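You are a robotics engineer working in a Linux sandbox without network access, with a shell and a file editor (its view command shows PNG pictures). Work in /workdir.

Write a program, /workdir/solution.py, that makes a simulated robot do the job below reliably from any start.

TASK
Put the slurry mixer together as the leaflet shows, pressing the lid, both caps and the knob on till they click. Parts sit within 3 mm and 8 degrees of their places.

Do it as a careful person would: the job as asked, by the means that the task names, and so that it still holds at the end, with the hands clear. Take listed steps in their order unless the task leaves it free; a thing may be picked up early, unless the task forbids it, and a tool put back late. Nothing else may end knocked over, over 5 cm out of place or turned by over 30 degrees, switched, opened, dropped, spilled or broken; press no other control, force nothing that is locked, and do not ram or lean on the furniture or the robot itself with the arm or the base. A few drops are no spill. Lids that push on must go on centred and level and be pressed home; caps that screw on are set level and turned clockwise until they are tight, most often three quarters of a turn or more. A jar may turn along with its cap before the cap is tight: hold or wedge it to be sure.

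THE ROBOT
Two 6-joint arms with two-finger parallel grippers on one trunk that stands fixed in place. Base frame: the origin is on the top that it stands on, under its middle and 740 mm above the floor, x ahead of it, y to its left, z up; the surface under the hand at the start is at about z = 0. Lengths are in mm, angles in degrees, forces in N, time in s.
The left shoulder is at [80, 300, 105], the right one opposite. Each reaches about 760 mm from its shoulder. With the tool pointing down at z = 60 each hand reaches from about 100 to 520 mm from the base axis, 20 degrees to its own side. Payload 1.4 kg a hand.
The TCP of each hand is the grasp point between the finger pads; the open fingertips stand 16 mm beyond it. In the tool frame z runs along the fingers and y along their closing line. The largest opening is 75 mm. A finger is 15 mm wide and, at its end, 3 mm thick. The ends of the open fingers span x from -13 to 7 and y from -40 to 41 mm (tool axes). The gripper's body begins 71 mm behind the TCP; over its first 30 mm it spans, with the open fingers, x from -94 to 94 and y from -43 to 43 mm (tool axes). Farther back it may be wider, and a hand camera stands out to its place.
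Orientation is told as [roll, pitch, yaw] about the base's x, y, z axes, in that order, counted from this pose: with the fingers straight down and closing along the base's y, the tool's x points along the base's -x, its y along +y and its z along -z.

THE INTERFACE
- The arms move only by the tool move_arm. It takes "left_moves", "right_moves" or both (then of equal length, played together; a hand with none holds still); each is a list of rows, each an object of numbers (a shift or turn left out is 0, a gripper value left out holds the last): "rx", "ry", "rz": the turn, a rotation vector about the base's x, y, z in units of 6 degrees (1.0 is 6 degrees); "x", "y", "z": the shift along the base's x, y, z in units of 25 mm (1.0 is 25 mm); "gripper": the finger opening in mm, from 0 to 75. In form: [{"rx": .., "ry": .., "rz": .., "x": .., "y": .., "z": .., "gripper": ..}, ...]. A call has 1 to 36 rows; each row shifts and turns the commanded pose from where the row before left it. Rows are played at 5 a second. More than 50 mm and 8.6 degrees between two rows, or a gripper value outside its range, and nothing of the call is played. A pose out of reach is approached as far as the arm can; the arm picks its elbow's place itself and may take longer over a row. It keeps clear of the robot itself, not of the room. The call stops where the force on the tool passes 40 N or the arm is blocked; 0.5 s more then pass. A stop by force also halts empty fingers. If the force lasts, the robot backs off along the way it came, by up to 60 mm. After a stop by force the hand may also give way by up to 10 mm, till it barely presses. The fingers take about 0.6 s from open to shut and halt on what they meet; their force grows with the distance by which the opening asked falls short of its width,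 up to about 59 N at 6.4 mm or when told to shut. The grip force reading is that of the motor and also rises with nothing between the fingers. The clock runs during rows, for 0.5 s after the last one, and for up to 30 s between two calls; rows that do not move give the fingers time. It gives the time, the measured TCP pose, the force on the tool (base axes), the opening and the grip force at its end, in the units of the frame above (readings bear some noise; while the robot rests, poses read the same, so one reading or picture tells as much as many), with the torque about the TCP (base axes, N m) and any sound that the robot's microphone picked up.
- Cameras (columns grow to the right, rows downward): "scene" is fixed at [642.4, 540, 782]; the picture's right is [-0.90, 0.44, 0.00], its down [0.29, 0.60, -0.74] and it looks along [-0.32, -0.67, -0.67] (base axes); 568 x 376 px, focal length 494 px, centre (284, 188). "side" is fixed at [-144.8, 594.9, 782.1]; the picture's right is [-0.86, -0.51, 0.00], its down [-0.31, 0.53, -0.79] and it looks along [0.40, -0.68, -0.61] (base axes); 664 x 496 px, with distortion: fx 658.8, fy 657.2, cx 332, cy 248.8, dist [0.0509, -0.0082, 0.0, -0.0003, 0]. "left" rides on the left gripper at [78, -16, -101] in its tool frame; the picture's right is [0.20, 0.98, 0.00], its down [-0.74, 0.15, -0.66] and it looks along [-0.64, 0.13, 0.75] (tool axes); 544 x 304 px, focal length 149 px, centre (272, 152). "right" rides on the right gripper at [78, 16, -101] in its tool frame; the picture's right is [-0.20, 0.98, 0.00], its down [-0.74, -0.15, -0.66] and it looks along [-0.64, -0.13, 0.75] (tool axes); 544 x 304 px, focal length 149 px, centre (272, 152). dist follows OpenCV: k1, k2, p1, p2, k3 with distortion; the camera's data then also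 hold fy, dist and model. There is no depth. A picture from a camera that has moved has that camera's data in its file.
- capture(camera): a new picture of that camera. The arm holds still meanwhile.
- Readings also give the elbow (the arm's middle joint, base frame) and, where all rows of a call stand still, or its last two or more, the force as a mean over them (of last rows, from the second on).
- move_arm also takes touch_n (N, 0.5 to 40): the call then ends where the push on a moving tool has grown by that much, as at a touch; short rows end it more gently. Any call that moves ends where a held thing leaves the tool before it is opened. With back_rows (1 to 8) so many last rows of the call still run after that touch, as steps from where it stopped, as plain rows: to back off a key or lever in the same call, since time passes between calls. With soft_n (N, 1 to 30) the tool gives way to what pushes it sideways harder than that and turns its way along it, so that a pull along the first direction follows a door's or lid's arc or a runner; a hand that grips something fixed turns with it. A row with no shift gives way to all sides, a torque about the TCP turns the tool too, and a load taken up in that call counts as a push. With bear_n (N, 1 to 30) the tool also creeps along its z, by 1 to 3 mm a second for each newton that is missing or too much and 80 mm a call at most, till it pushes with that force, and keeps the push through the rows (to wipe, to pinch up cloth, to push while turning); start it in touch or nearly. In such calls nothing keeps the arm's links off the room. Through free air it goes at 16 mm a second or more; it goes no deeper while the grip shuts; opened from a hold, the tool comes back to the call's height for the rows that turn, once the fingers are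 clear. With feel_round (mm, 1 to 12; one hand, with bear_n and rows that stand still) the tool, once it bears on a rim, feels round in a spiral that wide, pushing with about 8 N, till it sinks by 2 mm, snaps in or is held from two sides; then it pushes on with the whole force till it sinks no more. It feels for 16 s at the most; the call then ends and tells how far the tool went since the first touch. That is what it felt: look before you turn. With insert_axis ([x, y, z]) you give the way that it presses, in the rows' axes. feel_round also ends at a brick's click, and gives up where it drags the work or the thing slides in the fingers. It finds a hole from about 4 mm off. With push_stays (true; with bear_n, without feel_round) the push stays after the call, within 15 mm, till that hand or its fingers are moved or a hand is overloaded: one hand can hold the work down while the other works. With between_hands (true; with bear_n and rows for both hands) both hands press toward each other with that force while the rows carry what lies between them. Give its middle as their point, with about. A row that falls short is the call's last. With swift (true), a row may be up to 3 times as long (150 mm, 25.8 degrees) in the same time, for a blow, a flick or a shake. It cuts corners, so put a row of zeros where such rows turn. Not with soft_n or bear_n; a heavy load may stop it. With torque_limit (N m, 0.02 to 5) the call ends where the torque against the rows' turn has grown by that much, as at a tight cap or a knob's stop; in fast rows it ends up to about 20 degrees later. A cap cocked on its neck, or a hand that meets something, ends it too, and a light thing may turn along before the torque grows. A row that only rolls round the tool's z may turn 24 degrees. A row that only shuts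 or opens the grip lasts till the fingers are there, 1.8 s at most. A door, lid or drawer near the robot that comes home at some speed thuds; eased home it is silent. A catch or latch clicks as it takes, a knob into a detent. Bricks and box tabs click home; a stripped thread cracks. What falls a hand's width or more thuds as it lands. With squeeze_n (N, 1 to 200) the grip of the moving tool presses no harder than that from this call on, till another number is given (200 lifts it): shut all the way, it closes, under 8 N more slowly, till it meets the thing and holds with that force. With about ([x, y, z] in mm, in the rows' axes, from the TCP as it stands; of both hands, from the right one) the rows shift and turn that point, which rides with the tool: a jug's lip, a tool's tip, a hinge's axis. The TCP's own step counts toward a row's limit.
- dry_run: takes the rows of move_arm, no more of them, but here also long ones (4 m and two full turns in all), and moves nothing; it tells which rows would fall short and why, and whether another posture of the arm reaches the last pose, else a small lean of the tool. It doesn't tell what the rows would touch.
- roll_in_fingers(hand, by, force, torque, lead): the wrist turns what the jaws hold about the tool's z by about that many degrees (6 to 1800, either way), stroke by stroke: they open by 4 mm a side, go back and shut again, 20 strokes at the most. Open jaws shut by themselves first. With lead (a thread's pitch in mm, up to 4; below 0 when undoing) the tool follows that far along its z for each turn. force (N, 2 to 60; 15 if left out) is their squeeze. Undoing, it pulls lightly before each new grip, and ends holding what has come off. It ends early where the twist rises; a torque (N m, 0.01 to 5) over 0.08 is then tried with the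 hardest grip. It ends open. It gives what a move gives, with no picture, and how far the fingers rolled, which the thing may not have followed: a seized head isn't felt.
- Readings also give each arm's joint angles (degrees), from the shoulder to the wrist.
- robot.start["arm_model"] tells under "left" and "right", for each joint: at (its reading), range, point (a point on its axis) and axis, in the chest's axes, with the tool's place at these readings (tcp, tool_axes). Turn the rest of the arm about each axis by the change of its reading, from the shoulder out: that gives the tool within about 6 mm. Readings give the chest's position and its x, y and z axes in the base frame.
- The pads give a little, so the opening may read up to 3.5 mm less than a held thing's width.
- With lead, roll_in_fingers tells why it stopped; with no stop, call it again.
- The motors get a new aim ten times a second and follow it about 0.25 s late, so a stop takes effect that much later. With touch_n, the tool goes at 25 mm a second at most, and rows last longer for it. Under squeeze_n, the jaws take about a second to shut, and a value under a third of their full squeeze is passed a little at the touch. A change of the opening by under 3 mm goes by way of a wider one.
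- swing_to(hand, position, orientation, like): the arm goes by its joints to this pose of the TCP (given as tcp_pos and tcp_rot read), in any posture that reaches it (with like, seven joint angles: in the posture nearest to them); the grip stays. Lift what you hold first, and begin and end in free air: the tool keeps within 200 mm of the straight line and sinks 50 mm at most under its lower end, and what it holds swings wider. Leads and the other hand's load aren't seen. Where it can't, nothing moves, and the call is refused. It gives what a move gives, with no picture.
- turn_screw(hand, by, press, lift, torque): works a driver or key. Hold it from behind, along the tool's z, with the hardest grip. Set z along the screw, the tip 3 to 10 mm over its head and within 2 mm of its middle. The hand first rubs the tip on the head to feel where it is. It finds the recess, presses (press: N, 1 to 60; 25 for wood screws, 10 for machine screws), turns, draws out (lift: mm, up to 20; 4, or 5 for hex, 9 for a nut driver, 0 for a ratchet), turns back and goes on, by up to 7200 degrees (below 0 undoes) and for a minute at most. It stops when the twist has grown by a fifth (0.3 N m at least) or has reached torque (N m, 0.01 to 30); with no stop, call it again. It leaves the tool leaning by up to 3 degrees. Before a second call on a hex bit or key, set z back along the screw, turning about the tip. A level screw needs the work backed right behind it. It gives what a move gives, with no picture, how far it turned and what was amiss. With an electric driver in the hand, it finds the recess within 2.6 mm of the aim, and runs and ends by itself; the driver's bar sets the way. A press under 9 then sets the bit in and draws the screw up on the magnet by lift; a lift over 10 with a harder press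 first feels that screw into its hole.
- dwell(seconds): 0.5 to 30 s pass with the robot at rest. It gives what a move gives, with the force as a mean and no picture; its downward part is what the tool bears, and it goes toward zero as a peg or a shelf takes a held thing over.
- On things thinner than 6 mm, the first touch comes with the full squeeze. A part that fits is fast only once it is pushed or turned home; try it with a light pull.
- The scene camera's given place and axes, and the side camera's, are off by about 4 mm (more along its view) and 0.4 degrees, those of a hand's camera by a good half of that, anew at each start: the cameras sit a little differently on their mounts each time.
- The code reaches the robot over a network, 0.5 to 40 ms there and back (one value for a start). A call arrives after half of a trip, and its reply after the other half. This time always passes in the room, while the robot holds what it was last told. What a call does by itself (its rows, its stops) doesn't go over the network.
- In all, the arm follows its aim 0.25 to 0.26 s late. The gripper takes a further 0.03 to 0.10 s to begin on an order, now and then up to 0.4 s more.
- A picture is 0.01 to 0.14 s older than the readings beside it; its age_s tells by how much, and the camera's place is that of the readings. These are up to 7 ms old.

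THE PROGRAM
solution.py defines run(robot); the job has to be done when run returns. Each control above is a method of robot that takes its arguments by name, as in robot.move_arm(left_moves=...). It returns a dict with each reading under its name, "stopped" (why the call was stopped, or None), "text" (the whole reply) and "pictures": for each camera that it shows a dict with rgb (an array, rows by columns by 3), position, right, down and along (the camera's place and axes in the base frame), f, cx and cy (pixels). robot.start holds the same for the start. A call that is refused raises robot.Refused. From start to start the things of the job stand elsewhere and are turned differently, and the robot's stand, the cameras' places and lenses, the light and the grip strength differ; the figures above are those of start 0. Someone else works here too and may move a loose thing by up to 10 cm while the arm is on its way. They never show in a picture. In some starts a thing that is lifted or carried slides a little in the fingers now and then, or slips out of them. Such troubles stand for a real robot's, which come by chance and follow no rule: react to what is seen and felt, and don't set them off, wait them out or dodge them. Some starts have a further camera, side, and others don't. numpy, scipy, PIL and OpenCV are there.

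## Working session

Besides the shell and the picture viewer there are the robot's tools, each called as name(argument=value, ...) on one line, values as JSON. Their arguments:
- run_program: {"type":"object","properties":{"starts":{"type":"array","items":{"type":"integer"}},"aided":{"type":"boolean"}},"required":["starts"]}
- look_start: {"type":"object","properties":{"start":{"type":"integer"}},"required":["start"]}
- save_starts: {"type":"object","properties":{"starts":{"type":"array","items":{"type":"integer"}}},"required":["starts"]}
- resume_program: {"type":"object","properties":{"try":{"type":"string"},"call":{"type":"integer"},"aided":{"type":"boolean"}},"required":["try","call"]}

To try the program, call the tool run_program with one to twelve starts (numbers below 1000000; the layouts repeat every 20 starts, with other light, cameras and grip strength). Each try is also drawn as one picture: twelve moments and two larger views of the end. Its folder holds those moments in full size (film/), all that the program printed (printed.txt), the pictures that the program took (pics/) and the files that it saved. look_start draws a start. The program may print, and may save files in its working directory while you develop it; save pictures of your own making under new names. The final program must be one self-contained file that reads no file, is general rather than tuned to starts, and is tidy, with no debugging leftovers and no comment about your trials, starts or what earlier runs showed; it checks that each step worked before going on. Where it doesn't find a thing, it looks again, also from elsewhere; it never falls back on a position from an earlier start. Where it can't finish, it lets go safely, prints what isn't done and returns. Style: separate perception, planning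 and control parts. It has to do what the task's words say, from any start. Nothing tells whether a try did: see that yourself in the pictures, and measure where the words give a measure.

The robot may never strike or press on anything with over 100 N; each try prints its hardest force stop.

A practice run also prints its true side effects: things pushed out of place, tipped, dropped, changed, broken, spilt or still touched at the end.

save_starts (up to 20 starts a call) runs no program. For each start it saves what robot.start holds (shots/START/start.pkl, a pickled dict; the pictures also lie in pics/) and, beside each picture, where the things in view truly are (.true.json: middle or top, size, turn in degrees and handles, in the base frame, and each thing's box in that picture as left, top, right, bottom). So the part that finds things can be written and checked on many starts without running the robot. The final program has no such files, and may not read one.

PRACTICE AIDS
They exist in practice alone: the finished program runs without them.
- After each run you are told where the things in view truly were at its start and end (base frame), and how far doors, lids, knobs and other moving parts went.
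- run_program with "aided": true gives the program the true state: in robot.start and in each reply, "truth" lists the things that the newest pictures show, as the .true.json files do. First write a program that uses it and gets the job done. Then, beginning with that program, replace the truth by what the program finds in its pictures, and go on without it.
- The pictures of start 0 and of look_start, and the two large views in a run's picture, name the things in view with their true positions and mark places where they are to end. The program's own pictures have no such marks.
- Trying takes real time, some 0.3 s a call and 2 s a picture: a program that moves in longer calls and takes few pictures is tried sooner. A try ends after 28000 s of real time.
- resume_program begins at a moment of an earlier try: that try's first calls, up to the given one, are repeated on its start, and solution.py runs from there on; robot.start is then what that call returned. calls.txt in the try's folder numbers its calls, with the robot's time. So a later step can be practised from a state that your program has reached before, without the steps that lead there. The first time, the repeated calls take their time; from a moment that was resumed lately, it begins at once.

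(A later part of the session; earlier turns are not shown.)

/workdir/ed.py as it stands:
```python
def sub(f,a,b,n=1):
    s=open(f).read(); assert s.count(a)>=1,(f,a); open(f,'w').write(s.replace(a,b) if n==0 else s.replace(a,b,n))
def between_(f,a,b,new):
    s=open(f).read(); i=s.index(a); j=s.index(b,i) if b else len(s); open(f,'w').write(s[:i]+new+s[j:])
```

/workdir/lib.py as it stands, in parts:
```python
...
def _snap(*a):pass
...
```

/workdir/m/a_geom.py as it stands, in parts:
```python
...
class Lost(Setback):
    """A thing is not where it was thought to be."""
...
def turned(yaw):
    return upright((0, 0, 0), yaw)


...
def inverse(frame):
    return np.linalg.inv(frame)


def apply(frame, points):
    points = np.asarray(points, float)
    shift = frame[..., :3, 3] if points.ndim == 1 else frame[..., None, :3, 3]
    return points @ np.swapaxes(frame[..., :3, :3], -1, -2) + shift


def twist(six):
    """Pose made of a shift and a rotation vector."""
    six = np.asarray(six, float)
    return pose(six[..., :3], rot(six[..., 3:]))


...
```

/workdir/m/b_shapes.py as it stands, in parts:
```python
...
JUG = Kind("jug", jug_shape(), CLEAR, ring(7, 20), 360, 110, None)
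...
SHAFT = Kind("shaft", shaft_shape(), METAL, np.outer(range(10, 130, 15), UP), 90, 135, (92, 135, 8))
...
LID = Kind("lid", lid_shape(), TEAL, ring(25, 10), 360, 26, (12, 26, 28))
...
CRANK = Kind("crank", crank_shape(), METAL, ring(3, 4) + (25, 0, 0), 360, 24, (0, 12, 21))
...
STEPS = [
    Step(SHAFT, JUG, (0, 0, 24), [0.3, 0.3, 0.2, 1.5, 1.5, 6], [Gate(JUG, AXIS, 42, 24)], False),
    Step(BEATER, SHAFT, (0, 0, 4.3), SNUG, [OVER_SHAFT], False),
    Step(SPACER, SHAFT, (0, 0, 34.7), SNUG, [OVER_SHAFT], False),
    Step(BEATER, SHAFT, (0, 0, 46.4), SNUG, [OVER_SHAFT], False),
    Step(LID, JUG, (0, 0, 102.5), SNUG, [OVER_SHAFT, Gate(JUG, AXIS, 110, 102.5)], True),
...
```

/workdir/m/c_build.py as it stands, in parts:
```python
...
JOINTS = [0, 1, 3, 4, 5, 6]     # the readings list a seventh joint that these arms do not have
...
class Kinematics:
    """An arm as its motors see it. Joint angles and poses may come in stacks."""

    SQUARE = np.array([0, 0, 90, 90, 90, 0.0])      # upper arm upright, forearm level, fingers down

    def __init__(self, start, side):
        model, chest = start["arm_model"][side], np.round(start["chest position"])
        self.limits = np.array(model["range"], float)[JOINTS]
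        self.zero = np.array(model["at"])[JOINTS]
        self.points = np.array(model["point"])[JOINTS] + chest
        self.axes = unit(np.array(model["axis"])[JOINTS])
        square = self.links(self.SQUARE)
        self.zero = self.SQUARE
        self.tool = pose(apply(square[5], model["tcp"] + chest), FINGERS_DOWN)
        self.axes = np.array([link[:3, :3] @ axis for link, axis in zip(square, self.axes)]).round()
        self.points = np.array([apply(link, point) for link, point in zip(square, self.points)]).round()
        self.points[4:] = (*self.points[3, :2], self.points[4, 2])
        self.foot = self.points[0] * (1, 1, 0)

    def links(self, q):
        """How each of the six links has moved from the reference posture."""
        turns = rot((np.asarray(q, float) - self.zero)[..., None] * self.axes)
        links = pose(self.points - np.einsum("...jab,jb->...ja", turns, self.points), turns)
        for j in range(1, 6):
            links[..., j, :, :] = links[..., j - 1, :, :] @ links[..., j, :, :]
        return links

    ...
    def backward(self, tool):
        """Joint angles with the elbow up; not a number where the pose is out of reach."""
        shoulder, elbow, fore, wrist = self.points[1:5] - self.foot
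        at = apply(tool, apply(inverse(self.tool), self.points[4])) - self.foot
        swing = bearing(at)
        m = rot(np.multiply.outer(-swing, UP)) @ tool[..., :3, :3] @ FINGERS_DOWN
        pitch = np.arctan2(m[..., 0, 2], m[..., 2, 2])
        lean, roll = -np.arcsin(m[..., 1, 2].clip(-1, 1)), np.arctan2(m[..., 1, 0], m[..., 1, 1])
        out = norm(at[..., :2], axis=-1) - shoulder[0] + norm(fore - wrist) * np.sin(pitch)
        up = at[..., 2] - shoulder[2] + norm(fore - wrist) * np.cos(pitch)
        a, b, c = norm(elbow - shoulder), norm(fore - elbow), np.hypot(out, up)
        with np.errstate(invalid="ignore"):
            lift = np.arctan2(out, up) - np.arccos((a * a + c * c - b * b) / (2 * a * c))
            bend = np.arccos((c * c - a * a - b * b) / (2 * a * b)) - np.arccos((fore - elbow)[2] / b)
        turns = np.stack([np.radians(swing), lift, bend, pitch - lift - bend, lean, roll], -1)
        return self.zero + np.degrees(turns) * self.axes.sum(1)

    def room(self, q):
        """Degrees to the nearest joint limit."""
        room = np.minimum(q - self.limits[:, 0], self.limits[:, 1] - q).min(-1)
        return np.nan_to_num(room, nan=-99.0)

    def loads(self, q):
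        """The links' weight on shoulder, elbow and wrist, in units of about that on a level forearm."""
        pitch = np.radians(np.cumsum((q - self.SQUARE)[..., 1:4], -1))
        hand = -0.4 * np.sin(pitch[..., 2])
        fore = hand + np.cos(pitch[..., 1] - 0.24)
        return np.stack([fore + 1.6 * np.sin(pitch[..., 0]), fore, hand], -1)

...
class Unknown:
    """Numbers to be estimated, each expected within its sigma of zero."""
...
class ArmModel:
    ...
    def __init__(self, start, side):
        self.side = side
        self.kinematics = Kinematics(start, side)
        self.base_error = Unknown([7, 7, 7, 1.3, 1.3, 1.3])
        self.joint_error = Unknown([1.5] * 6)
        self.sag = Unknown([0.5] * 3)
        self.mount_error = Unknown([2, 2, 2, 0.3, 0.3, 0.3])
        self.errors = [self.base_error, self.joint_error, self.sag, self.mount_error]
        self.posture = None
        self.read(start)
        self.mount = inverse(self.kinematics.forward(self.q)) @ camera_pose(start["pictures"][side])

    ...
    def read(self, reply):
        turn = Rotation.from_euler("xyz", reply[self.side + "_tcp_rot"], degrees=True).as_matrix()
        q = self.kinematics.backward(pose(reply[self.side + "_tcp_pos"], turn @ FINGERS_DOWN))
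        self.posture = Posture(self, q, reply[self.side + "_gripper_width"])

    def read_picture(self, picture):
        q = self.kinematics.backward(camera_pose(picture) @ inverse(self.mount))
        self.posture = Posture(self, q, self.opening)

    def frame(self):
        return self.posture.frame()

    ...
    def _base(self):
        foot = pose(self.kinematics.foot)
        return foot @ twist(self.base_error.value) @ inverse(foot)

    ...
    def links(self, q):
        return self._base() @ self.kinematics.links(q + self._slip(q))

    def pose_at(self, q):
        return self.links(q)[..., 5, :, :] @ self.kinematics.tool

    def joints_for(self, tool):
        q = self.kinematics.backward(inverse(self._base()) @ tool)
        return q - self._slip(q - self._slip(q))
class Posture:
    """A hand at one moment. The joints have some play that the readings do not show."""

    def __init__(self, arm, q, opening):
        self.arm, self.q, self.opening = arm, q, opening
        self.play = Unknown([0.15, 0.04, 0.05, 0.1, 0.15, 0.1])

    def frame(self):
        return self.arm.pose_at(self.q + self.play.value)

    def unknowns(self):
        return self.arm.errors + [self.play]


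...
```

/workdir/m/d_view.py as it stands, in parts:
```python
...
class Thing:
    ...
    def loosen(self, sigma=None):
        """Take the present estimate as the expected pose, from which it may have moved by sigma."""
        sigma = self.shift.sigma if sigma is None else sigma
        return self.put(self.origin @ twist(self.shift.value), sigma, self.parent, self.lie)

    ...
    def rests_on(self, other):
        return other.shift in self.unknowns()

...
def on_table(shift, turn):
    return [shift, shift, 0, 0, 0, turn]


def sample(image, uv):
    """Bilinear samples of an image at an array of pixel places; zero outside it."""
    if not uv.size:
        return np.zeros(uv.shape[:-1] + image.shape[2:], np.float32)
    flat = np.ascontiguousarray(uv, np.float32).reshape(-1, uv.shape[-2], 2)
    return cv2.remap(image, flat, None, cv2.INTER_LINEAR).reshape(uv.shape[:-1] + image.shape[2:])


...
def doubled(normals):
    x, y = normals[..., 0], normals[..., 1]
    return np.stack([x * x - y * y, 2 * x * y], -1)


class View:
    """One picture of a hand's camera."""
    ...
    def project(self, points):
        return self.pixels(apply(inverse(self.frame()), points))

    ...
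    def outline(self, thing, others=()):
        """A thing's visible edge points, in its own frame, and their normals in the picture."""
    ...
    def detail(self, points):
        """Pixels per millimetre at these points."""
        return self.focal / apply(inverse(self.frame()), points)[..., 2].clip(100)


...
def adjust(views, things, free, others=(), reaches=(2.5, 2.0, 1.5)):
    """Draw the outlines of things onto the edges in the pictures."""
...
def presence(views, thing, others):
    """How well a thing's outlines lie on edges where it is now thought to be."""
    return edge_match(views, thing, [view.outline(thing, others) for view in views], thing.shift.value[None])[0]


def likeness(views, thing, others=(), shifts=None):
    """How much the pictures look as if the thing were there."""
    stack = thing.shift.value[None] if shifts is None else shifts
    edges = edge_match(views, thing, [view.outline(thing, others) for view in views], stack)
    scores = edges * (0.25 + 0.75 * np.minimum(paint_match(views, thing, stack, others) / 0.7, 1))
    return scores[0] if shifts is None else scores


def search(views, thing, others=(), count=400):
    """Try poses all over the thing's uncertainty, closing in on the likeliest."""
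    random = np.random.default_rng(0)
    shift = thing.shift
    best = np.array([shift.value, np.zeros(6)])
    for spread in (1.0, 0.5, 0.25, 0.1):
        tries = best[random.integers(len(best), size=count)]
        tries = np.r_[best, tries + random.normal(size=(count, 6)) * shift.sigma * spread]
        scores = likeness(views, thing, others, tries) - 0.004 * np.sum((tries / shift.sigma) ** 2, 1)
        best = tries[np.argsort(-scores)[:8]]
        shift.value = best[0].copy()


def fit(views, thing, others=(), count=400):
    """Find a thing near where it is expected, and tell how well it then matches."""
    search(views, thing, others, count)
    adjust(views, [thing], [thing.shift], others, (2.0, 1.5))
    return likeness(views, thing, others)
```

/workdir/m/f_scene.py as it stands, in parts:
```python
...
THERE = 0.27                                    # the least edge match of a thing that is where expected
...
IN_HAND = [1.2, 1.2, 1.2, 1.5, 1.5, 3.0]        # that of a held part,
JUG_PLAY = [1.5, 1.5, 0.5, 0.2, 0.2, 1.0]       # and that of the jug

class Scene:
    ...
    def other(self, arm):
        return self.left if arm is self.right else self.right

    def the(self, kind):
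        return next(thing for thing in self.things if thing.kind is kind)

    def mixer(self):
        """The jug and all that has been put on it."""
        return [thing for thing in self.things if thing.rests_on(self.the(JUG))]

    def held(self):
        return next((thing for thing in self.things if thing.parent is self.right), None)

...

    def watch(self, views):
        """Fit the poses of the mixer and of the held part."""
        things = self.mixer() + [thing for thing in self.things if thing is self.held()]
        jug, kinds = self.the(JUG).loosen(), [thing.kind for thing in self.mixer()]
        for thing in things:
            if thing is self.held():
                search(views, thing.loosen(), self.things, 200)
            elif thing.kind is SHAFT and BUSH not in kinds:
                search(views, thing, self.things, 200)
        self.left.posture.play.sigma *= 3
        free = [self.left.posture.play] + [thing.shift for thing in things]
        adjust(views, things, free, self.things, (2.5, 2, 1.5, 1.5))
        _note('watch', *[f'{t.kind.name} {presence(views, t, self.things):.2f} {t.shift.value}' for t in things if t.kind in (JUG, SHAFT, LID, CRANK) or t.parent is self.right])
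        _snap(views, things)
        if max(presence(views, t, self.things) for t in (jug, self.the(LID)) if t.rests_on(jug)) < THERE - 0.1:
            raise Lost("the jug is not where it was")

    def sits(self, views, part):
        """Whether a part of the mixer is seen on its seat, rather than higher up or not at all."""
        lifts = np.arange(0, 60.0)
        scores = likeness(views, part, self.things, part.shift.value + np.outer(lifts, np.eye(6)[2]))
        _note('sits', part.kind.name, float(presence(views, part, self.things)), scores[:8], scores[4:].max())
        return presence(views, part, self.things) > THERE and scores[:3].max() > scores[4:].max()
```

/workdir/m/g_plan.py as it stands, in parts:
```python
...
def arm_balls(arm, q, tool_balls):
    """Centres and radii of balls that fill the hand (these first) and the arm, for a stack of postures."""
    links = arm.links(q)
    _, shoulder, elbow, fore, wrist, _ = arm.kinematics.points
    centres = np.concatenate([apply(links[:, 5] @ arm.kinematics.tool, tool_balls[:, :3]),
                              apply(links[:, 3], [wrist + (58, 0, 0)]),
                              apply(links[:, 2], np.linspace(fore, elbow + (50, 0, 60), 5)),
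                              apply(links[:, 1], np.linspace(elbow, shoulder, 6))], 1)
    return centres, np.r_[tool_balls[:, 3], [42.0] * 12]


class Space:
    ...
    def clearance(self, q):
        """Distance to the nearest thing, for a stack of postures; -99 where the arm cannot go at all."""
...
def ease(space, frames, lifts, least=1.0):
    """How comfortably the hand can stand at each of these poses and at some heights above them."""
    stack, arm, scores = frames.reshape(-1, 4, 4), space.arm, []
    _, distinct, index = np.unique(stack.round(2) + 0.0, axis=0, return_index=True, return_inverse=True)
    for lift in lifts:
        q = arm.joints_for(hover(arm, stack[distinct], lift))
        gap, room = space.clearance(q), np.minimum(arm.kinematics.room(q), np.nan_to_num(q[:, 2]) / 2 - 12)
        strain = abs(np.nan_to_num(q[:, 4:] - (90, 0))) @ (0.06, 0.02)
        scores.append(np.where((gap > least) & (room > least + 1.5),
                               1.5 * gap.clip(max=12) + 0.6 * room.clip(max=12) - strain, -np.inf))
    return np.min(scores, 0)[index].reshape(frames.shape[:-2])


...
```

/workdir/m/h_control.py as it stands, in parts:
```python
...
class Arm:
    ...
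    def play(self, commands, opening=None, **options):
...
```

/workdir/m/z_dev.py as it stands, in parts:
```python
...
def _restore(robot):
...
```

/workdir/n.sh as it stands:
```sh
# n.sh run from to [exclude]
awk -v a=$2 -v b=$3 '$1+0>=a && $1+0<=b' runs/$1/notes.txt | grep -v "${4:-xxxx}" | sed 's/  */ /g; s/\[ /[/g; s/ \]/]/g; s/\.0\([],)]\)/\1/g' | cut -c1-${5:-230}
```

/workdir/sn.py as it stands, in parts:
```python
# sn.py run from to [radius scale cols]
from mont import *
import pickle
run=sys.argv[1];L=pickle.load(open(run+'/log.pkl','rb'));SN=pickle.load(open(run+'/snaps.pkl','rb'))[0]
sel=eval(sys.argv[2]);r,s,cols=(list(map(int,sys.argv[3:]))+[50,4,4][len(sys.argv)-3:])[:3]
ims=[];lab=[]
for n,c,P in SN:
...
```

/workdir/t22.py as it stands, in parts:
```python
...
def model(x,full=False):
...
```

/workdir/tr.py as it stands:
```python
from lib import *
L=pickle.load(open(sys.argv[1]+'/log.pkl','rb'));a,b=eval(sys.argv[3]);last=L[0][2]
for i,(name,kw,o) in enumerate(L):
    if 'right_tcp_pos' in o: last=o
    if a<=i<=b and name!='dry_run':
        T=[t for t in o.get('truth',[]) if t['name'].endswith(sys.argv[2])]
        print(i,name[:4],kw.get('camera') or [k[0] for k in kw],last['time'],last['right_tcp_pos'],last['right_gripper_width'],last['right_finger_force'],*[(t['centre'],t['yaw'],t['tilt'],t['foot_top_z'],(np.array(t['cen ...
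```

```bash
cd /workdir && cat > e1.py <<'EOF'
from ed import *
f='m/c_build.py'
sub(f,'''        self.zero = np.array(model["at"])[JOINTS]
''','''        self.limits[2, 0] = self.STRETCHED
        self.zero = np.array(model["at"])[JOINTS]
''')
sub(f,'''fingers down

    def __init__(self, start, side):
        model, chest''','''fingers down
    STRETCHED = 24.0                                # the elbow is not opened beyond this

    def __init__(self, start, side):
        model, chest''')
sub(f,'''"""Joint angles with the elbow up; not a number where the pose is out of reach."""''','''"""Joint angles with the elbow up; beyond the limits where the pose is out of reach."""''')
between_(f,'''        with np.errstate(invalid="ignore"):''','''        turns = np.stack''','''        lift = np.arctan2(out, up) - np.arccos(np.clip((a * a + c * c - b * b) / (2 * a * c), -1, 1))
        bend = np.arccos(np.clip((c * c - a * a - b * b) / (2 * a * b), -1, 1)) - np.arccos((fore - elbow)[2] / b)
''')
between_(f,'''        room = np.minimum(q - self.limits''','''    def loads''','''        return np.minimum(q - self.limits[:, 0], self.limits[:, 1] - q).min(-1)

''')
sub(f,'''        self.posture = None
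''','''        self.drift = Unknown([3, 3, 3, 0.6, 0.6, 0.6])      # what the model misses where the hand now is
        self.posture = None
''')
sub(f,'''        return self.links(q)[..., 5, :, :] @ self.kinematics.tool

    def joints_for(self, tool):
        q = self.kinematics.backward(inverse(self._base()) @ tool)''','''        return self.links(q)[..., 5, :, :] @ self.kinematics.tool @ twist(self.drift.value)

    def joints_for(self, tool):
        q = self.kinematics.backward(inverse(self._base()) @ tool @ inverse(twist(self.drift.value)))''')
sub(f,'return self.arm.errors + [self.play]','return self.arm.errors + [self.arm.drift, self.play]')
f='m/d_view.py'
between_(f,'def search(views','def fit(views','''def close_in(unknown, rate, count):
    """Try values all over an unknown's range, closing in on that which is rated best."""
    random = np.random.default_rng(0)
    best = np.array([unknown.value, np.zeros(6)])
    for spread in (1.0, 0.5, 0.25, 0.1):
        tries = best[random.integers(len(best), size=count)]
        tries = np.r_[best, tries + random.normal(size=(count, 6)) * unknown.sigma * spread]
        scores = rate(tries) - 0.004 * np.sum((tries / unknown.sigma) ** 2, 1)
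        best = tries[np.argsort(-scores)[:8]]
        unknown.value = best[0].copy()


def search(views, thing, others=(), count=400):
    close_in(thing.shift, lambda shifts: likeness(views, thing, others, shifts), count)


def realign(views, things, unknown, others):
    """Search for the value of an unknown that moves many outlines at once."""
    outlines = [(view, thing, *view.outline(thing, others)) for view in views for thing in things]

    def pixels():
        return np.concatenate([view.project(apply(thing.frame(), points)) for view, thing, points, _ in outlines])

    before, uv, moves = unknown.value, pixels(), []
    for nudge in 0.01 * np.eye(6):
        unknown.value = before + nudge
        moves.append((pixels() - uv) / 0.01)
    weights = np.concatenate([v.detail(apply(t.frame(), points)) ** 2 for v, t, points, _ in outlines])
    grains = doubled(np.concatenate([normals for *_, normals in outlines])) * weights[:, None] / (weights.sum() + 3)
    seen_in = np.repeat([views.index(view) for view, *_ in outlines], [len(points) for _, _, points, _ in outlines])

    def rate(values):
        at = uv + np.tensordot(values - before, moves, 1)
        return sum(np.tensordot(sample(view.grain, at[:, seen_in == k]), grains[seen_in == k], 2)
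                   for k, view in enumerate(views))

    unknown.value = before
    close_in(unknown, rate, 300)


''')
f='m/f_scene.py'
sub(f,'JUG_PLAY = [1.5, 1.5, 0.5, 0.2, 0.2, 1.0]       #','JUG_PLAY = on_table(1.5, 2)                     #')
between_(f,'    def watch(self, views):','    def sits(self','''    def locate(self, views):
        """Find where the hands truly are among the things that stand about."""
        standing = [thing for thing in self.things if thing is not self.held()]
        for view in views:
            realign([view], standing, view.arm.drift, self.things)
            adjust([view], standing, [view.arm.drift], self.things, (2, 1.5))
            _note('drift', view.arm.side, view.arm.drift.value)

    def watch(self, views):
        """Fit the poses of the mixer and of the held part."""
        things = self.mixer() + [thing for thing in self.things if thing is self.held()]
        jug, shaft = self.the(JUG).loosen(), self.the(SHAFT)
        realign(views, self.mixer(), jug.shift, self.things)
        if shaft.rests_on(jug):
            shaft.origin, shaft.shift.value[5] = shaft.origin @ turned(shaft.shift.value[5]), 0.0
            realign(views, [thing for thing in things if thing.rests_on(shaft)], shaft.shift, self.things)
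        if self.held():
            search(views, self.held().loosen(), self.things, 200)
        free = [view.posture.play for view in views] + [thing.shift for thing in things]
        for view in views:
            view.posture.play.sigma = 3 * Posture.PLAY
        adjust(views, things, free, self.things, (2.5, 2, 1.5, 1.5))
        _note('watch', *[f'{t.kind.name} {presence(views, t, self.things):.2f} {t.shift.value}' for t in things if t.kind in (JUG, SHAFT, LID, CRANK) or t.parent is self.right])
        _snap(views, things)
        if max(presence(views, t, self.things) for t in (jug, self.the(LID)) if t.rests_on(jug)) < THERE - 0.1:
            raise Lost("the jug is not where it was")

''')
f='m/c_build.py'
sub(f,'''    def __init__(self, arm, q, opening):
        self.arm, self.q, self.opening = arm, q, opening
        self.play = Unknown([0.15, 0.04, 0.05, 0.1, 0.15, 0.1])''','''    PLAY = np.array([0.15, 0.04, 0.05, 0.1, 0.15, 0.1])

    def __init__(self, arm, q, opening):
        self.arm, self.q, self.opening = arm, q, opening
        self.play = Unknown(self.PLAY)''')
f='m/g_plan.py'
sub(f,'apply(links[:, 5] @ arm.kinematics.tool, tool_balls','apply(arm.pose_at(q), tool_balls')
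sub(f,'''        gap, room = space.clearance(q), np.minimum(arm.kinematics.room(q), np.nan_to_num(q[:, 2]) / 2 - 12)
        strain = abs(np.nan_to_num(q[:, 4:] - (90, 0))) @ (0.06, 0.02)''','''        gap, room = space.clearance(q), np.minimum(arm.kinematics.room(q), (q[:, 2] - Kinematics.STRETCHED) / 2)
        strain = abs(q[:, 4:] - (90, 0)) @ (0.06, 0.02)''')
EOF
python3 e1.py
cat > td.py <<'EOF'
# drift per capture in a logged run
from lib import *
exec(open('m/z_dev.py').read().split("_KINDS =")[1].split("_run = run")[0].join(["_KINDS =",""]))
def _note(*a):pass
run_=sys.argv[1];L=pickle.load(open(run_+'/log.pkl','rb'));_,ST,S=pickle.load(open(run_+'/snaps.pkl','rb'))
keys=sorted(ST);a,b=eval(sys.argv[2])
class R:pass
for k,k2 in zip(keys,keys[1:]+[len(L)]):
    if k2<a or k>b: continue
    _RESUME=(ST[k],S);job=_restore(R());s=job.scene;n={'left':0,'right':0}
    part=next(t for t in s.things if t.kind is STEPS[len(job.done)].kind and t not in s.mixer());s.things.remove(part)
    print('--',part.kind.name)
    for i in range(k+1,min(k2,b)):
        name,kw,o=L[i]
        if name=='move_arm': (s.left if 'left_moves' in kw else s.right).read(o)
        if name=='capture':
            arm=getattr(s,kw['camera']);p=o['pictures'][arm.side];arm.read_picture(p);n[arm.side]+=1
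            if n[arm.side] not in ((1,2,6) if arm is s.right else (2,)): continue
            arm.drift.value*=0;v=View(arm,p,s.other(arm))
            def sc():
                O=[v.outline(t,s.things) for t in s.things];w=[(v.detail(apply(t.frame(),o[0]))**2).sum() for t,o in zip(s.things,O)]
                return np.average([presence([v],t,s.things) for t in s.things],weights=np.array(w)+1e-6),sum(w)
            s0=sc();t0=time.time();s.locate([v]);t0=time.time()-t0
            print(i,arm.side[0],arm.q.round().astype(int),'%.2f>%.2f w%.0f'%(s0[0],*sc()),arm.drift.value.round(1),'world',(arm.frame()[:3,:3]@arm.drift.value[:3]).round(1),'%.2fs'%t0)
EOF
python3 td.py runs/018_start6 0,230 | sed 's/  */ /g'
```

```text
-- shaft
drift right [ 0.49 0.55 -0.51 -0.26 0.04 0.01]
47 r [ 47 35 52 54 114 30] 0.48>0.56 w60 [ 0.5 0.6 -0.5 -0.3 0. 0. ] world [-0.8 0.5 0. ] 0.05s
drift right [ 1.34 2.02 -0.75 -0.13 0.08 -0.07]
50 r [ 48 34 63 46 117 34] 0.26>0.52 w225 [ 1.3 2. -0.7 -0.1 0.1 -0.1] world [-1.6 1.9 -0.4] 0.06s
drift left [ 1.09 0.54 -0.12 0.1 0.05 -0.02]
68 l [ 20 -5 88 84 90 -60] 0.48>0.49 w120 [ 1.1 0.5 -0.1 0.1 0. -0. ] world [0.3 1.2 0.1] 0.15s
drift right [ 0.52 -0.49 0.52 0. 0. 0.12]
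80 r [ 0 -20 95 70 91 1] 0.58>0.60 w198 [ 0.5 -0.5 0.5 0. 0. 0.1] world [-0.2 -0.5 -0.7] 0.08s
-- beater
drift right [ 0.67 0.32 -0.77 -0.26 -0.14 0.08]
111 r [ 58 -1 113 46 104 39] 0.55>0.58 w424 [ 0.7 0.3 -0.8 -0.3 -0.1 0.1] world [-1. 0.1 0.4] 0.14s
drift right [ 0.72 0.35 -0.38 -0.29 0.03 -0.01]
115 r [ 57 1 120 38 104 38] 0.55>0.62 w405 [ 0.7 0.3 -0.4 -0.3 0. -0. ] world [-0.9 0.1 0. ] 0.12s
drift left [ 1.98 0.73 -0.54 -0.84 0.17 -0.36]
129 l [ 35 41 50 63 81 -12] 0.21>0.45 w835 [ 2. 0.7 -0.5 -0.8 0.2 -0.4] world [-0.7 2. -0.5] 0.12s
drift right [-0.9 -2.28 -0.32 -0.49 0.27 0.09]
130 r [30 7 79 68 88 0] 0.43>0.58 w588 [-0.9 -2.3 -0.3 -0.5 0.3 0.1] world [ 1.7 -1.7 0.6] 0.13s
-- spacer
drift right [ 0.39 1.54 -0.9 -0.5 -0.03 -0.25]
147 r [ 25 38 65 67 100 50] 0.34>0.41 w1112 [ 0.4 1.5 -0.9 -0.5 -0. -0.2] world [0.1 1.6 0.8] 0.11s
drift right [-0.08 1.54 -0.32 -0.17 -0.18 -0.13]
150 r [ 25 39 72 59 100 50] 0.19>0.32 w1181 [-0.1 1.5 -0.3 -0.2 -0.2 -0.1] world [0.7 1.4 0.3] 0.11s
drift left [ 2.87 0.36 -1.24 -0.47 0.2 0.2 ]
164 l [35 25 75 50 89 2] 0.12>0.47 w855 [ 2.9 0.4 -1.2 -0.5 0.2 0.2] world [-2.3 2. -0.6] 0.12s
drift right [-0.06 -0.55 -0.07 -0.05 -0.02 -0.06]
165 r [ 29 16 72 76 82 -14] 0.50>0.52 w705 [-0.1 -0.6 -0.1 -0. -0. -0.1] world [ 0.4 -0.4 0.1] 0.14s
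-- beater
drift right [-0.54 0.28 0.14 -0.16 -0.16 0.14]
196 r [47 24 85 45 89 3] 0.23>0.30 w733 [-0.5 0.3 0.1 -0.2 -0.2 0.1] world [0.2 0.6 0.1] 0.09s
drift right [-0.16 -0.65 0.92 -0.07 -0.4 -0.19]
198 r [47 25 91 38 89 3] 0.26>0.35 w653 [-0.2 -0.6 0.9 -0.1 -0.4 -0.2] world [ 0.8 -0.1 -0.8] 0.09s
drift left [ 2.69 1.16 0.06 -0.02 0.41 0.34]
211 l [32 25 74 50 87 -1] 0.12>0.46 w795 [ 2.7 1.2 0.1 -0. 0.4 0.3] world [-1.1 2.2 -1.5] 0.12s
drift right [ 0.02 0.18 -0.65 -0.13 0.03 -0.14]
212 r [29 16 69 75 84 -8] 0.53>0.54 w620 [ 0. 0.2 -0.7 -0.1 0. -0.1] world [-0.3 -0. 0.6] 0.12s
```

```bash
cd /workdir && for r in 2 7; do python3 td.py runs/018_start$r 0,700 | grep -v ^drift | awk '/^--/{print;next} {print}' | sed 's/  */ /g; s/world.*//; s/\[ /[/g; s/0\././g' | awk 'NR%1==0' | paste -sd' ' | sed 's/-- /\n/g' | cut -c1-420; done
```

```text
shaft 47 r [36 30 60 55 98 10] .40>.46 w132 [.7 .3 -. -.2 -.1 -.2]  49 r [37 28 71 47 101 14] .54>.62 w252 [-. -2. .5 -.6 .1 -.1]  62 l [39 60 23 57 80 -11] .21>.34 w535 [-.1 .1 1.3 -.1 .2 -.1]  63 r [17 6 98 41 86 -4] .48>.49 w520 [.3 -. -.1 .2 -.2 .1]  
beater 80 r [53 -18 131 41 82 -14] .54>.65 w536 [.9 -.2 .8 .2 -.1 -. ]  82 r [54 -15 138 33 82 -14] .53>.65 w550 [.9 -.3 .9 .2 -.1 -. ]  97 l [37 50 36 58 85 -6] .38>.44 w618 [-.3 -1.3 .6 -.2 . . ]  98 r [21 19 67 71 103 22] .48>.53 w479 [.7 .4 -.8 -.1 -.3 .1]  
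spacer 120 r [29 -18 134 70 91 24] .63>.71 w169 [.1 -.8 .5 .2 -.4 .1]  124 r [28 -26 146 65 91 21] .61>.64 w123 [.2 -1.1 1.3 -.1 -.3 -.1]  144 r [35 25 67 87 120 -104] .42>.44 w277 [2. .9 .6 . -.5 .5]  233 l [50 31 62 61 119 45] .21>.47 w634 [.5 -2.1 -.7 -.2 .2 -.1]  
beater 255 r [49 25 85 51 112 43] .57>.59 w622 [-. .3 -.6 -.2 .3 -. ]  260 r [49 27 89 45 112 44] .55>.57 w664 [.1 .3 -.7 -.2 .2 . ]  274 l [36 57 19 72 91 3] .34>.42 w753 [. -1.2 .9 . .1 -.1]  275 r [22 19 66 72 106 29] .35>.48 w577 [1.2 1.2 -.6 -. -.1 -.1]  
lid 301 r [-3 10 106 39 86 -7] .43>.51 w1061 [-. -.8 -.6 .2 -.5 . ]  306 r [-3 11 113 31 85 -9] .50>.54 w1138 [.5 -.3 -.8 .4 -.4 .3]  320 l [40 33 55 55 97 10] .43>.48 w506 [.8 -.7 -.1 -.1 -.2 -.1]  321 r [19 16 73 65 94 5] .39>.39 w701 [-.1 -.2 -.3 -.1 -. -.1]  
spout cap 359 r [56 18 99 43 89 -2] .42>.69 w163 [1.1 -1.3 .1 .1 .1 -.2]  364 r [57 19 104 36 89 -1] .72>.72 w77 [-.8 -.4 -.4 . . .2]  378 l [39 32 61 49 105 18] .33>.54 w517 [.6 -2.2 .4 -.6 .3 -.2]  379 r [19 25 72 60 91 3] .50>.56 w776 [.2 -.6 .2 -. .1 .1]  
bush 398 r [35 -4 122 38 92 3] .49>.54 w562 [.6 -.2 .1 .1 -. -.3]  403 r [36 -2 128 29 92 3] .56>.56 w547 [.1 -.1 .8 .1 -.1 -.2]  417 l [40 42 44 57 104 18] .38>.61 w515 [1.4 -1.8 -. -.4 -.3 -.3]  418 r [18 14 75 63 90 -2] .48>.53 w485 [.7 -.5 -.5 .1 -.4 -.2]  
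crank 451 r [3 5 112 75 73 -103] .49>.51 w638 [-.6 -1.7 .3 . .5 -.3]  455 r [3 6 118 65 72 -102] .41>.45 w622 [-1.5 -.7 .5 .2 .5 -. ]  476 r [35 2 131 47 41 -84] .48>.56 w109 [.1 -.6 1. .1 .3 -. ]  568 l [50 16 70 69 121 49] .52>.55 w414 [-.3 -.8 2. .1 .2 -. ]  
shaft cap 600 r [45 -3 119 66 117 83] .52>.52 w379 [.3 -.6 -.1 -.2 .2 -. ]  605 r [45 -1 126 56 115 83] .46>.49 w326 [.2 -.5 .1 -.2 .3 .2]  618 l [41 41 41 65 108 26] .19>.54 w623 [.3 -3.6 .3 -.6 .2 -.2]  619 r [18 23 64 73 89 0] .41>.48 w569 [-.4 -.9 -1.6 -. .5 .4]  
knob 637 r [30 -25 139 36 91 2] .53>.54 w73 [.4 .5 .1 .1 . .1]  642 r [30 -23 147 26 91 2] .52>.53 w58 [.4 -.2 .1 .1 .1 .2]  656 l [34 45 36 75 94 11] .41>.46 w792 [-.4 -1.5 -.8 -.4 .1 -.3]  657 r [31 15 75 65 115 37] .35>.38 w597 [2.2 -.1 -2. -.5 -.9 -.6] 

shaft 47 r [38 35 47 66 95 12] .66>.66 w42 [. . .1 .1 . -. ]  50 r [39 33 59 58 98 17] .50>.76 w153 [-.2 .9 .2 -. -.1 -.2]  63 l [38 23 93 22 90 -3] .29>.52 w516 [1.9 2.4 -1.8 -.1 .9 . ]  64 r [31 -3 101 50 89 -1] .54>.64 w443 [-.2 .9 -.1 .1 .1 -.1]  
beater 86 r [72 3 109 41 96 18] .52>.60 w524 [-.6 .5 .4 -. .2 .1]  90 r [72 5 116 33 96 18] .27>.60 w644 [-.5 1. 1.3 -. .1 -.1]  103 l [33 37 55 57 73 -28] .27>.39 w556 [1.6 1.6 -1. -.1 .3 -.2]  104 r [34 8 77 74 106 41] .45>.60 w484 [.1 .7 -.3 -.3 .2 -.1]  
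spacer 126 r [9 -27 136 71 113 96] .52>.70 w393 [.7 -.1 -.9 -.4 .3 -.2]  128 r [10 -27 145 64 113 98] .47>.67 w493 [.9 .5 -.4 -.5 .2 -.2]  141 l [39 43 49 56 83 -13] .29>.33 w825 [1.2 1. -1.9 -.6 .2 -.3]  142 r [31 -3 95 54 90 3] .51>.53 w565 [-. -.6 -.5 -.1 .1 .1]  
beater 158 r [52 16 94 43 97 20] .32>.51 w958 [-.9 .1 .7 -.1 .1 .2]  160 r [53 18 100 36 97 20] .32>.55 w988 [-1.2 .3 1.4 .4 -.2 .1]  173 l [32 44 33 80 75 -29] .23>.41 w512 [2.1 .4 -1.2 -.3 .3 -. ]  174 r [34 8 78 73 106 42] .45>.54 w628 [.5 .5 -.2 -.2 .1 -.1]  
lid 191 r [-4 -10 123 51 67 -58] .53>.65 w252 [.3 -1. 1.5 -.1 .1 .1]  193 r [-4 -9 130 43 68 -57] .54>.68 w242 [-1. -.8 1.1 -.1 .4 -.1]  206 l [38 35 55 62 85 -11] .41>.45 w851 [.9 .9 -1.7 -.4 .2 -.2]  207 r [31 3 85 64 90 2] .36>.37 w590 [.2 .2 -.2 .3 -.1 .1]  
spout cap 250 r [73 -16 131 67 86 27] .29>.46 w138 [-.4 .4 -.1 -.2 -.2 -.3]  254 r [71 -19 141 59 86 25] .09>.24 w138 [-1.2 .5 .5 -. .1 -.1]  271 r [23 14 78 83 75 93] .60>.62 w310 [-.2 -.2 -.1 -.2 .2 -.3]  278 l [58 25 74 72 70 -59] .31>.41 w861 [.2 -2.3 .7 -.3 .4 .3]  
bush 303 r [31 -1 131 77 111 -37] .33>.73 w32 [-2.3 -1.5 -.6 .1 -.2 .2]  328 r [-29 -15 130 71 84 30] .42>.60 w14 [-.3 -.6 .8 .2 -. . ]  349 r [55 -1 115 52 111 63] .39>.56 w547 [.7 .9 . -.7 .6 -.2]  370 l [38 19 78 48 99 8] .25>.46 w669 [1.5 -.3 -2.2 -.7 .1 .1]  
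crank 422 r [66 -2 119 60 89 40] .73>.77 w51 [-1. .4 . .1 . .1]  427 r [66 0 125 52 88 39] .60>.80 w60 [-1. 1.4 .4 .1 . -.1]  448 r [4 -15 139 29 94 11] .43>.44 w893 [.8 .2 -.5 . .1 .1]  462 l [57 16 76 76 131 64] .41>.59 w465 [-.3 1.6 -.5 -.1 .1 .4]  
shaft cap 489 r [55 -18 132 39 88 0] .27>.51 w619 [-.3 1.5 -1.3 -1.3 .2 -.2]  494 r [54 -16 139 29 88 0] .33>.51 w522 [-1.1 .7 .2 -.9 -.2 -. ]  507 l [35 53 14 78 75 -20] .15>.49 w477 [3.8 .7 -2.1 .2 .7 -.2]  508 r [28 12 73 77 86 1] .52>.64 w477 [-. 1.5 -.2 .1 . -.5] 
```

```bash
cd /workdir && python3 tr.py runs/018_start2 spacer 120,152 | grep -v capt | cut -c1-170; sh n.sh 018_start2 114 156 "xx" 150; python3 sn.py runs/018_start2 "(120,156)" 45 4 5
```

```text
121 move ['r'] 323.8 [130.2, -247.0, 34.6] 33.2 0.1 ([125.0, -242.0, 6.0], 92.0, 0, [0.0, 12.0], [-5.0, 5.0, -29.0])
122 move ['r'] 331.1 [130.2, -247.3, 35.4] 33.2 0.1 ([125.0, -242.0, 6.0], 92.0, 0, [0.0, 12.0], [-5.0, 5.0, -29.0])
123 move ['r'] 338.4 [128.6, -247.4, 34.7] 33.2 0.1 ([125.0, -242.0, 6.0], 92.0, 0, [0.0, 12.0], [-4.0, 5.0, -29.0])
125 move ['r'] 341.9 [125.4, -249.6, 24.5] 33.2 0.0 ([125.0, -242.0, 6.0], 92.0, 0, [0.0, 12.0], [-0.0, 8.0, -18.0])
126 move ['r'] 349.2 [127.6, -248.4, 25.4] 33.2 0.0 ([125.0, -242.0, 6.0], 92.0, 0, [0.0, 12.0], [-3.0, 6.0, -19.0])
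127 move ['r'] 350.5 [126.0, -250.0, 23.2] 33.2 0.1 ([125.0, -242.0, 6.0], 92.0, 0, [0.0, 12.0], [-1.0, 8.0, -17.0])
128 move ['r', 's'] 351.8 [127.2, -250.5, 22.8] 37.2 0.1 ([125.0, -242.0, 6.0], 92.0, 0, [0.0, 12.0], [-2.0, 8.0, -17.0])
129 move ['r'] 356.0 [163.3, -226.9, 67.4] 37.2 0.0 ([125.0, -242.0, 6.0], 92.0, 0, [0.0, 12.0], [-38.0, -15.0, -61.0])
131 move ['r'] 360.2 [167.6, -222.1, 76.4] 33.2 0.1 ([125.0, -242.0, 6.0], 92.0, 0, [0.0, 12.0], [-43.0, -20.0, -70.0])
133 move ['r'] 364.2 [132.5, -245.6, 39.9] 33.2 0.1 ([125.0, -242.0, 6.0], 92.0, 0, [0.0, 12.0], [-8.0, 4.0, -34.0])
134 move ['r'] 371.5 [135.9, -244.0, 41.6] 33.2 0.0 ([125.0, -242.0, 6.0], 92.0, 0, [0.0, 12.0], [-11.0, 2.0, -36.0])
135 move ['r'] 378.8 [135.5, -245.0, 43.6] 33.2 0.0 ([125.0, -242.0, 6.0], 92.0, 0, [0.0, 12.0], [-10.0, 3.0, -38.0])
137 move ['r'] 382.0 [130.7, -248.4, 29.7] 33.2 0.0 ([125.0, -242.0, 6.0], 92.0, 0, [0.0, 12.0], [-6.0, 6.0, -24.0])
138 move ['r'] 389.3 [134.3, -246.4, 29.7] 33.2 0.0 ([125.0, -242.0, 6.0], 92.0, 0, [0.0, 12.0], [-9.0, 4.0, -24.0])
139 move ['r', 's'] 391.2 [134.3, -246.4, 29.8] 18.2 37.9 ([125.0, -241.0, 6.0], 92.0, 0, [0.0, 12.0], [-9.0, 5.0, -24.0])
140 move ['r'] 395.4 [166.6, -222.8, 79.3] 18.2 38.5 ([125.0, -241.0, 6.0], 92.0, 0, [0.0, 12.0], [-42.0, -18.0, -73.0])
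143 move ['r'] 403.0 [449.5, -172.4, 200.2] 18.2 37.8 ([125.0, -241.0, 6.0], 92.0, 0, [0.0, 12.0], [-324.0, -69.0, -194.0])
145 move ['r', 's'] 404.6 [449.5, -172.4, 200.4] 18.2 38.4 ([125.0, -241.0, 6.0], 92.0, 0, [0.0, 12.0], [-324.0, -69.0, -194.0])
148 move ['r'] 408.8 [312.1, -203.2, 63.7] 18.2 38.1 ([125.0, -241.0, 6.0], 92.0, 0, [0.0, 12.0], [-187.0, -38.0, -58.0])
150 move ['r'] 412.4 [310.7, -204.7, 21.6] 18.2 37.8 ([125.0, -241.0, 6.0], 92.0, 0, [0.0, 12.0], [-186.0, -36.0, -16.0])
151 move ['r'] 416.0 [311.1, -204.3, 17.3] 18.2 37.6 ([125.0, -241.0, 6.0], 92.0, 0, [0.0, 12.0], [-186.0, -37.0, -11.0])
152 move ['r', 's'] 417.5 [310.6, -204.5, 16.5] 33.2 0.1 ([125.0, -241.0, 6.0], 92.0, 0, [0.0, 12.0], [-186.0, -36.0, -10.0])
114 SAVE 2 cpu 68
114 grasp spacer 18.83 False tilt 0 [25. -27. 150. 61. 91. 28.] [14. 10. 119. 56. 91. 74.]
117 no way right [27. -19. 134. 70. 91. 30.]
117 grasp spacer 18.30 False tilt 0 [27. -26. 150. 61. 91. 22.] [14. 11. 117. 56. 91. 67.]
120 confirm spacer 0.85 [0.78 0.08 0. 0. -0. 1.93]
121 down [1.53 0.55 0.15 0.29 -0.68 0.08]
122 settle [1.57 0.18 0.8 0.14 -0.3 -0.11]
123 settle [-0.09 0.12 -0.01 0.01 -0.01 -0.11]
124 confirm spacer 0.70 [-0.16 -1.09 0. 0. 0. 0.97]
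125 down [-1.19 0.5 4.63 -0.17 0.24 -0.37]
126 settle [1.01 1.73 5.73 0.1 -0.22 -0.48]
127 TEXT right hand out of reach, approached as far as the arm can: row 4 (row 4: the arm would meet the robot's body; short by 4.0 mm and 1.0 degrees
127 SETBACK the right arm fell short
129 grasp spacer 17.62 True tilt -30 [29. 11. 133. 71. 88. 5.] [35. 24. 97. 55. 119. -106.]
132 confirm spacer 0.85 [-0.74 1.93 0. 0. -0. 0.65]
133 down [-3.8 -0.17 -5.45 1.28 0.68 0.15]
134 settle [-0.33 1.53 -3.6 1.27 0.13 -0.1]
135 settle [-0.85 0.53 -1.73 0.44 0.2 -0.05]
136 confirm spacer 0.87 [0.45 -0.52 -0. -0. 0. 0.16]
137 down [-3.17 -1.34 -0.82 0.19 0.53 -0.26]
138 settle [0.51 0.82 -0.63 0.54 -0.07 -0.01]
139 grip 18.20
141 hold 0.01 0.01 [0.43 -0.77 0.06 -0.09 -0.24 -0.1] [1.43 -0.7 -0.97 -0.08 0.33 -0.11] 18.20
144 hold 0.04 0.04 [1.06 1.5 0.7 0.24 -0.34 0.24] [0.51 -0.71 -1.34 -0.36 9.85 0.41] 18.20
144 watch jug 0.53 [1.03 -0.05 -0.23 -0.01 0.04 0.14] shaft -0.09 [0.02 -0.02 -0. 0.57 0.04 2.91] spacer 0.21 [1.72 -0.13 0.29 -0.08 0.46 -0.81]
144 SETBACK the left hand finds no place to watch from
146 hold 0.06 0.07 [0.19 0.31 -0.34 -0.39 -0.08 0.77] [-0.08 0.53 -4.51 -0.16 -12.89 0.47] 18.20
149 hold 0.03 0.04 [0.7 -1.66 0.16 -0.39 -0.09 -0.31] [3.82 -0.92 -3.81 -0.21 -1.88 -0.26] 18.20
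153 grasp spacer 47.12 True tilt 25 [20. -6. 137. 29. 86. -9.] [17. 21. 92. 47. 86. -9.]
156 confirm spacer -0.01 [0.11 -0.21 -0. 0. -0. -0.03]
156 confirm spacer 0.03 [-0.63 -4.82 -0. -0. -0. 0.1]
156 SETBACK it is not where it was
```

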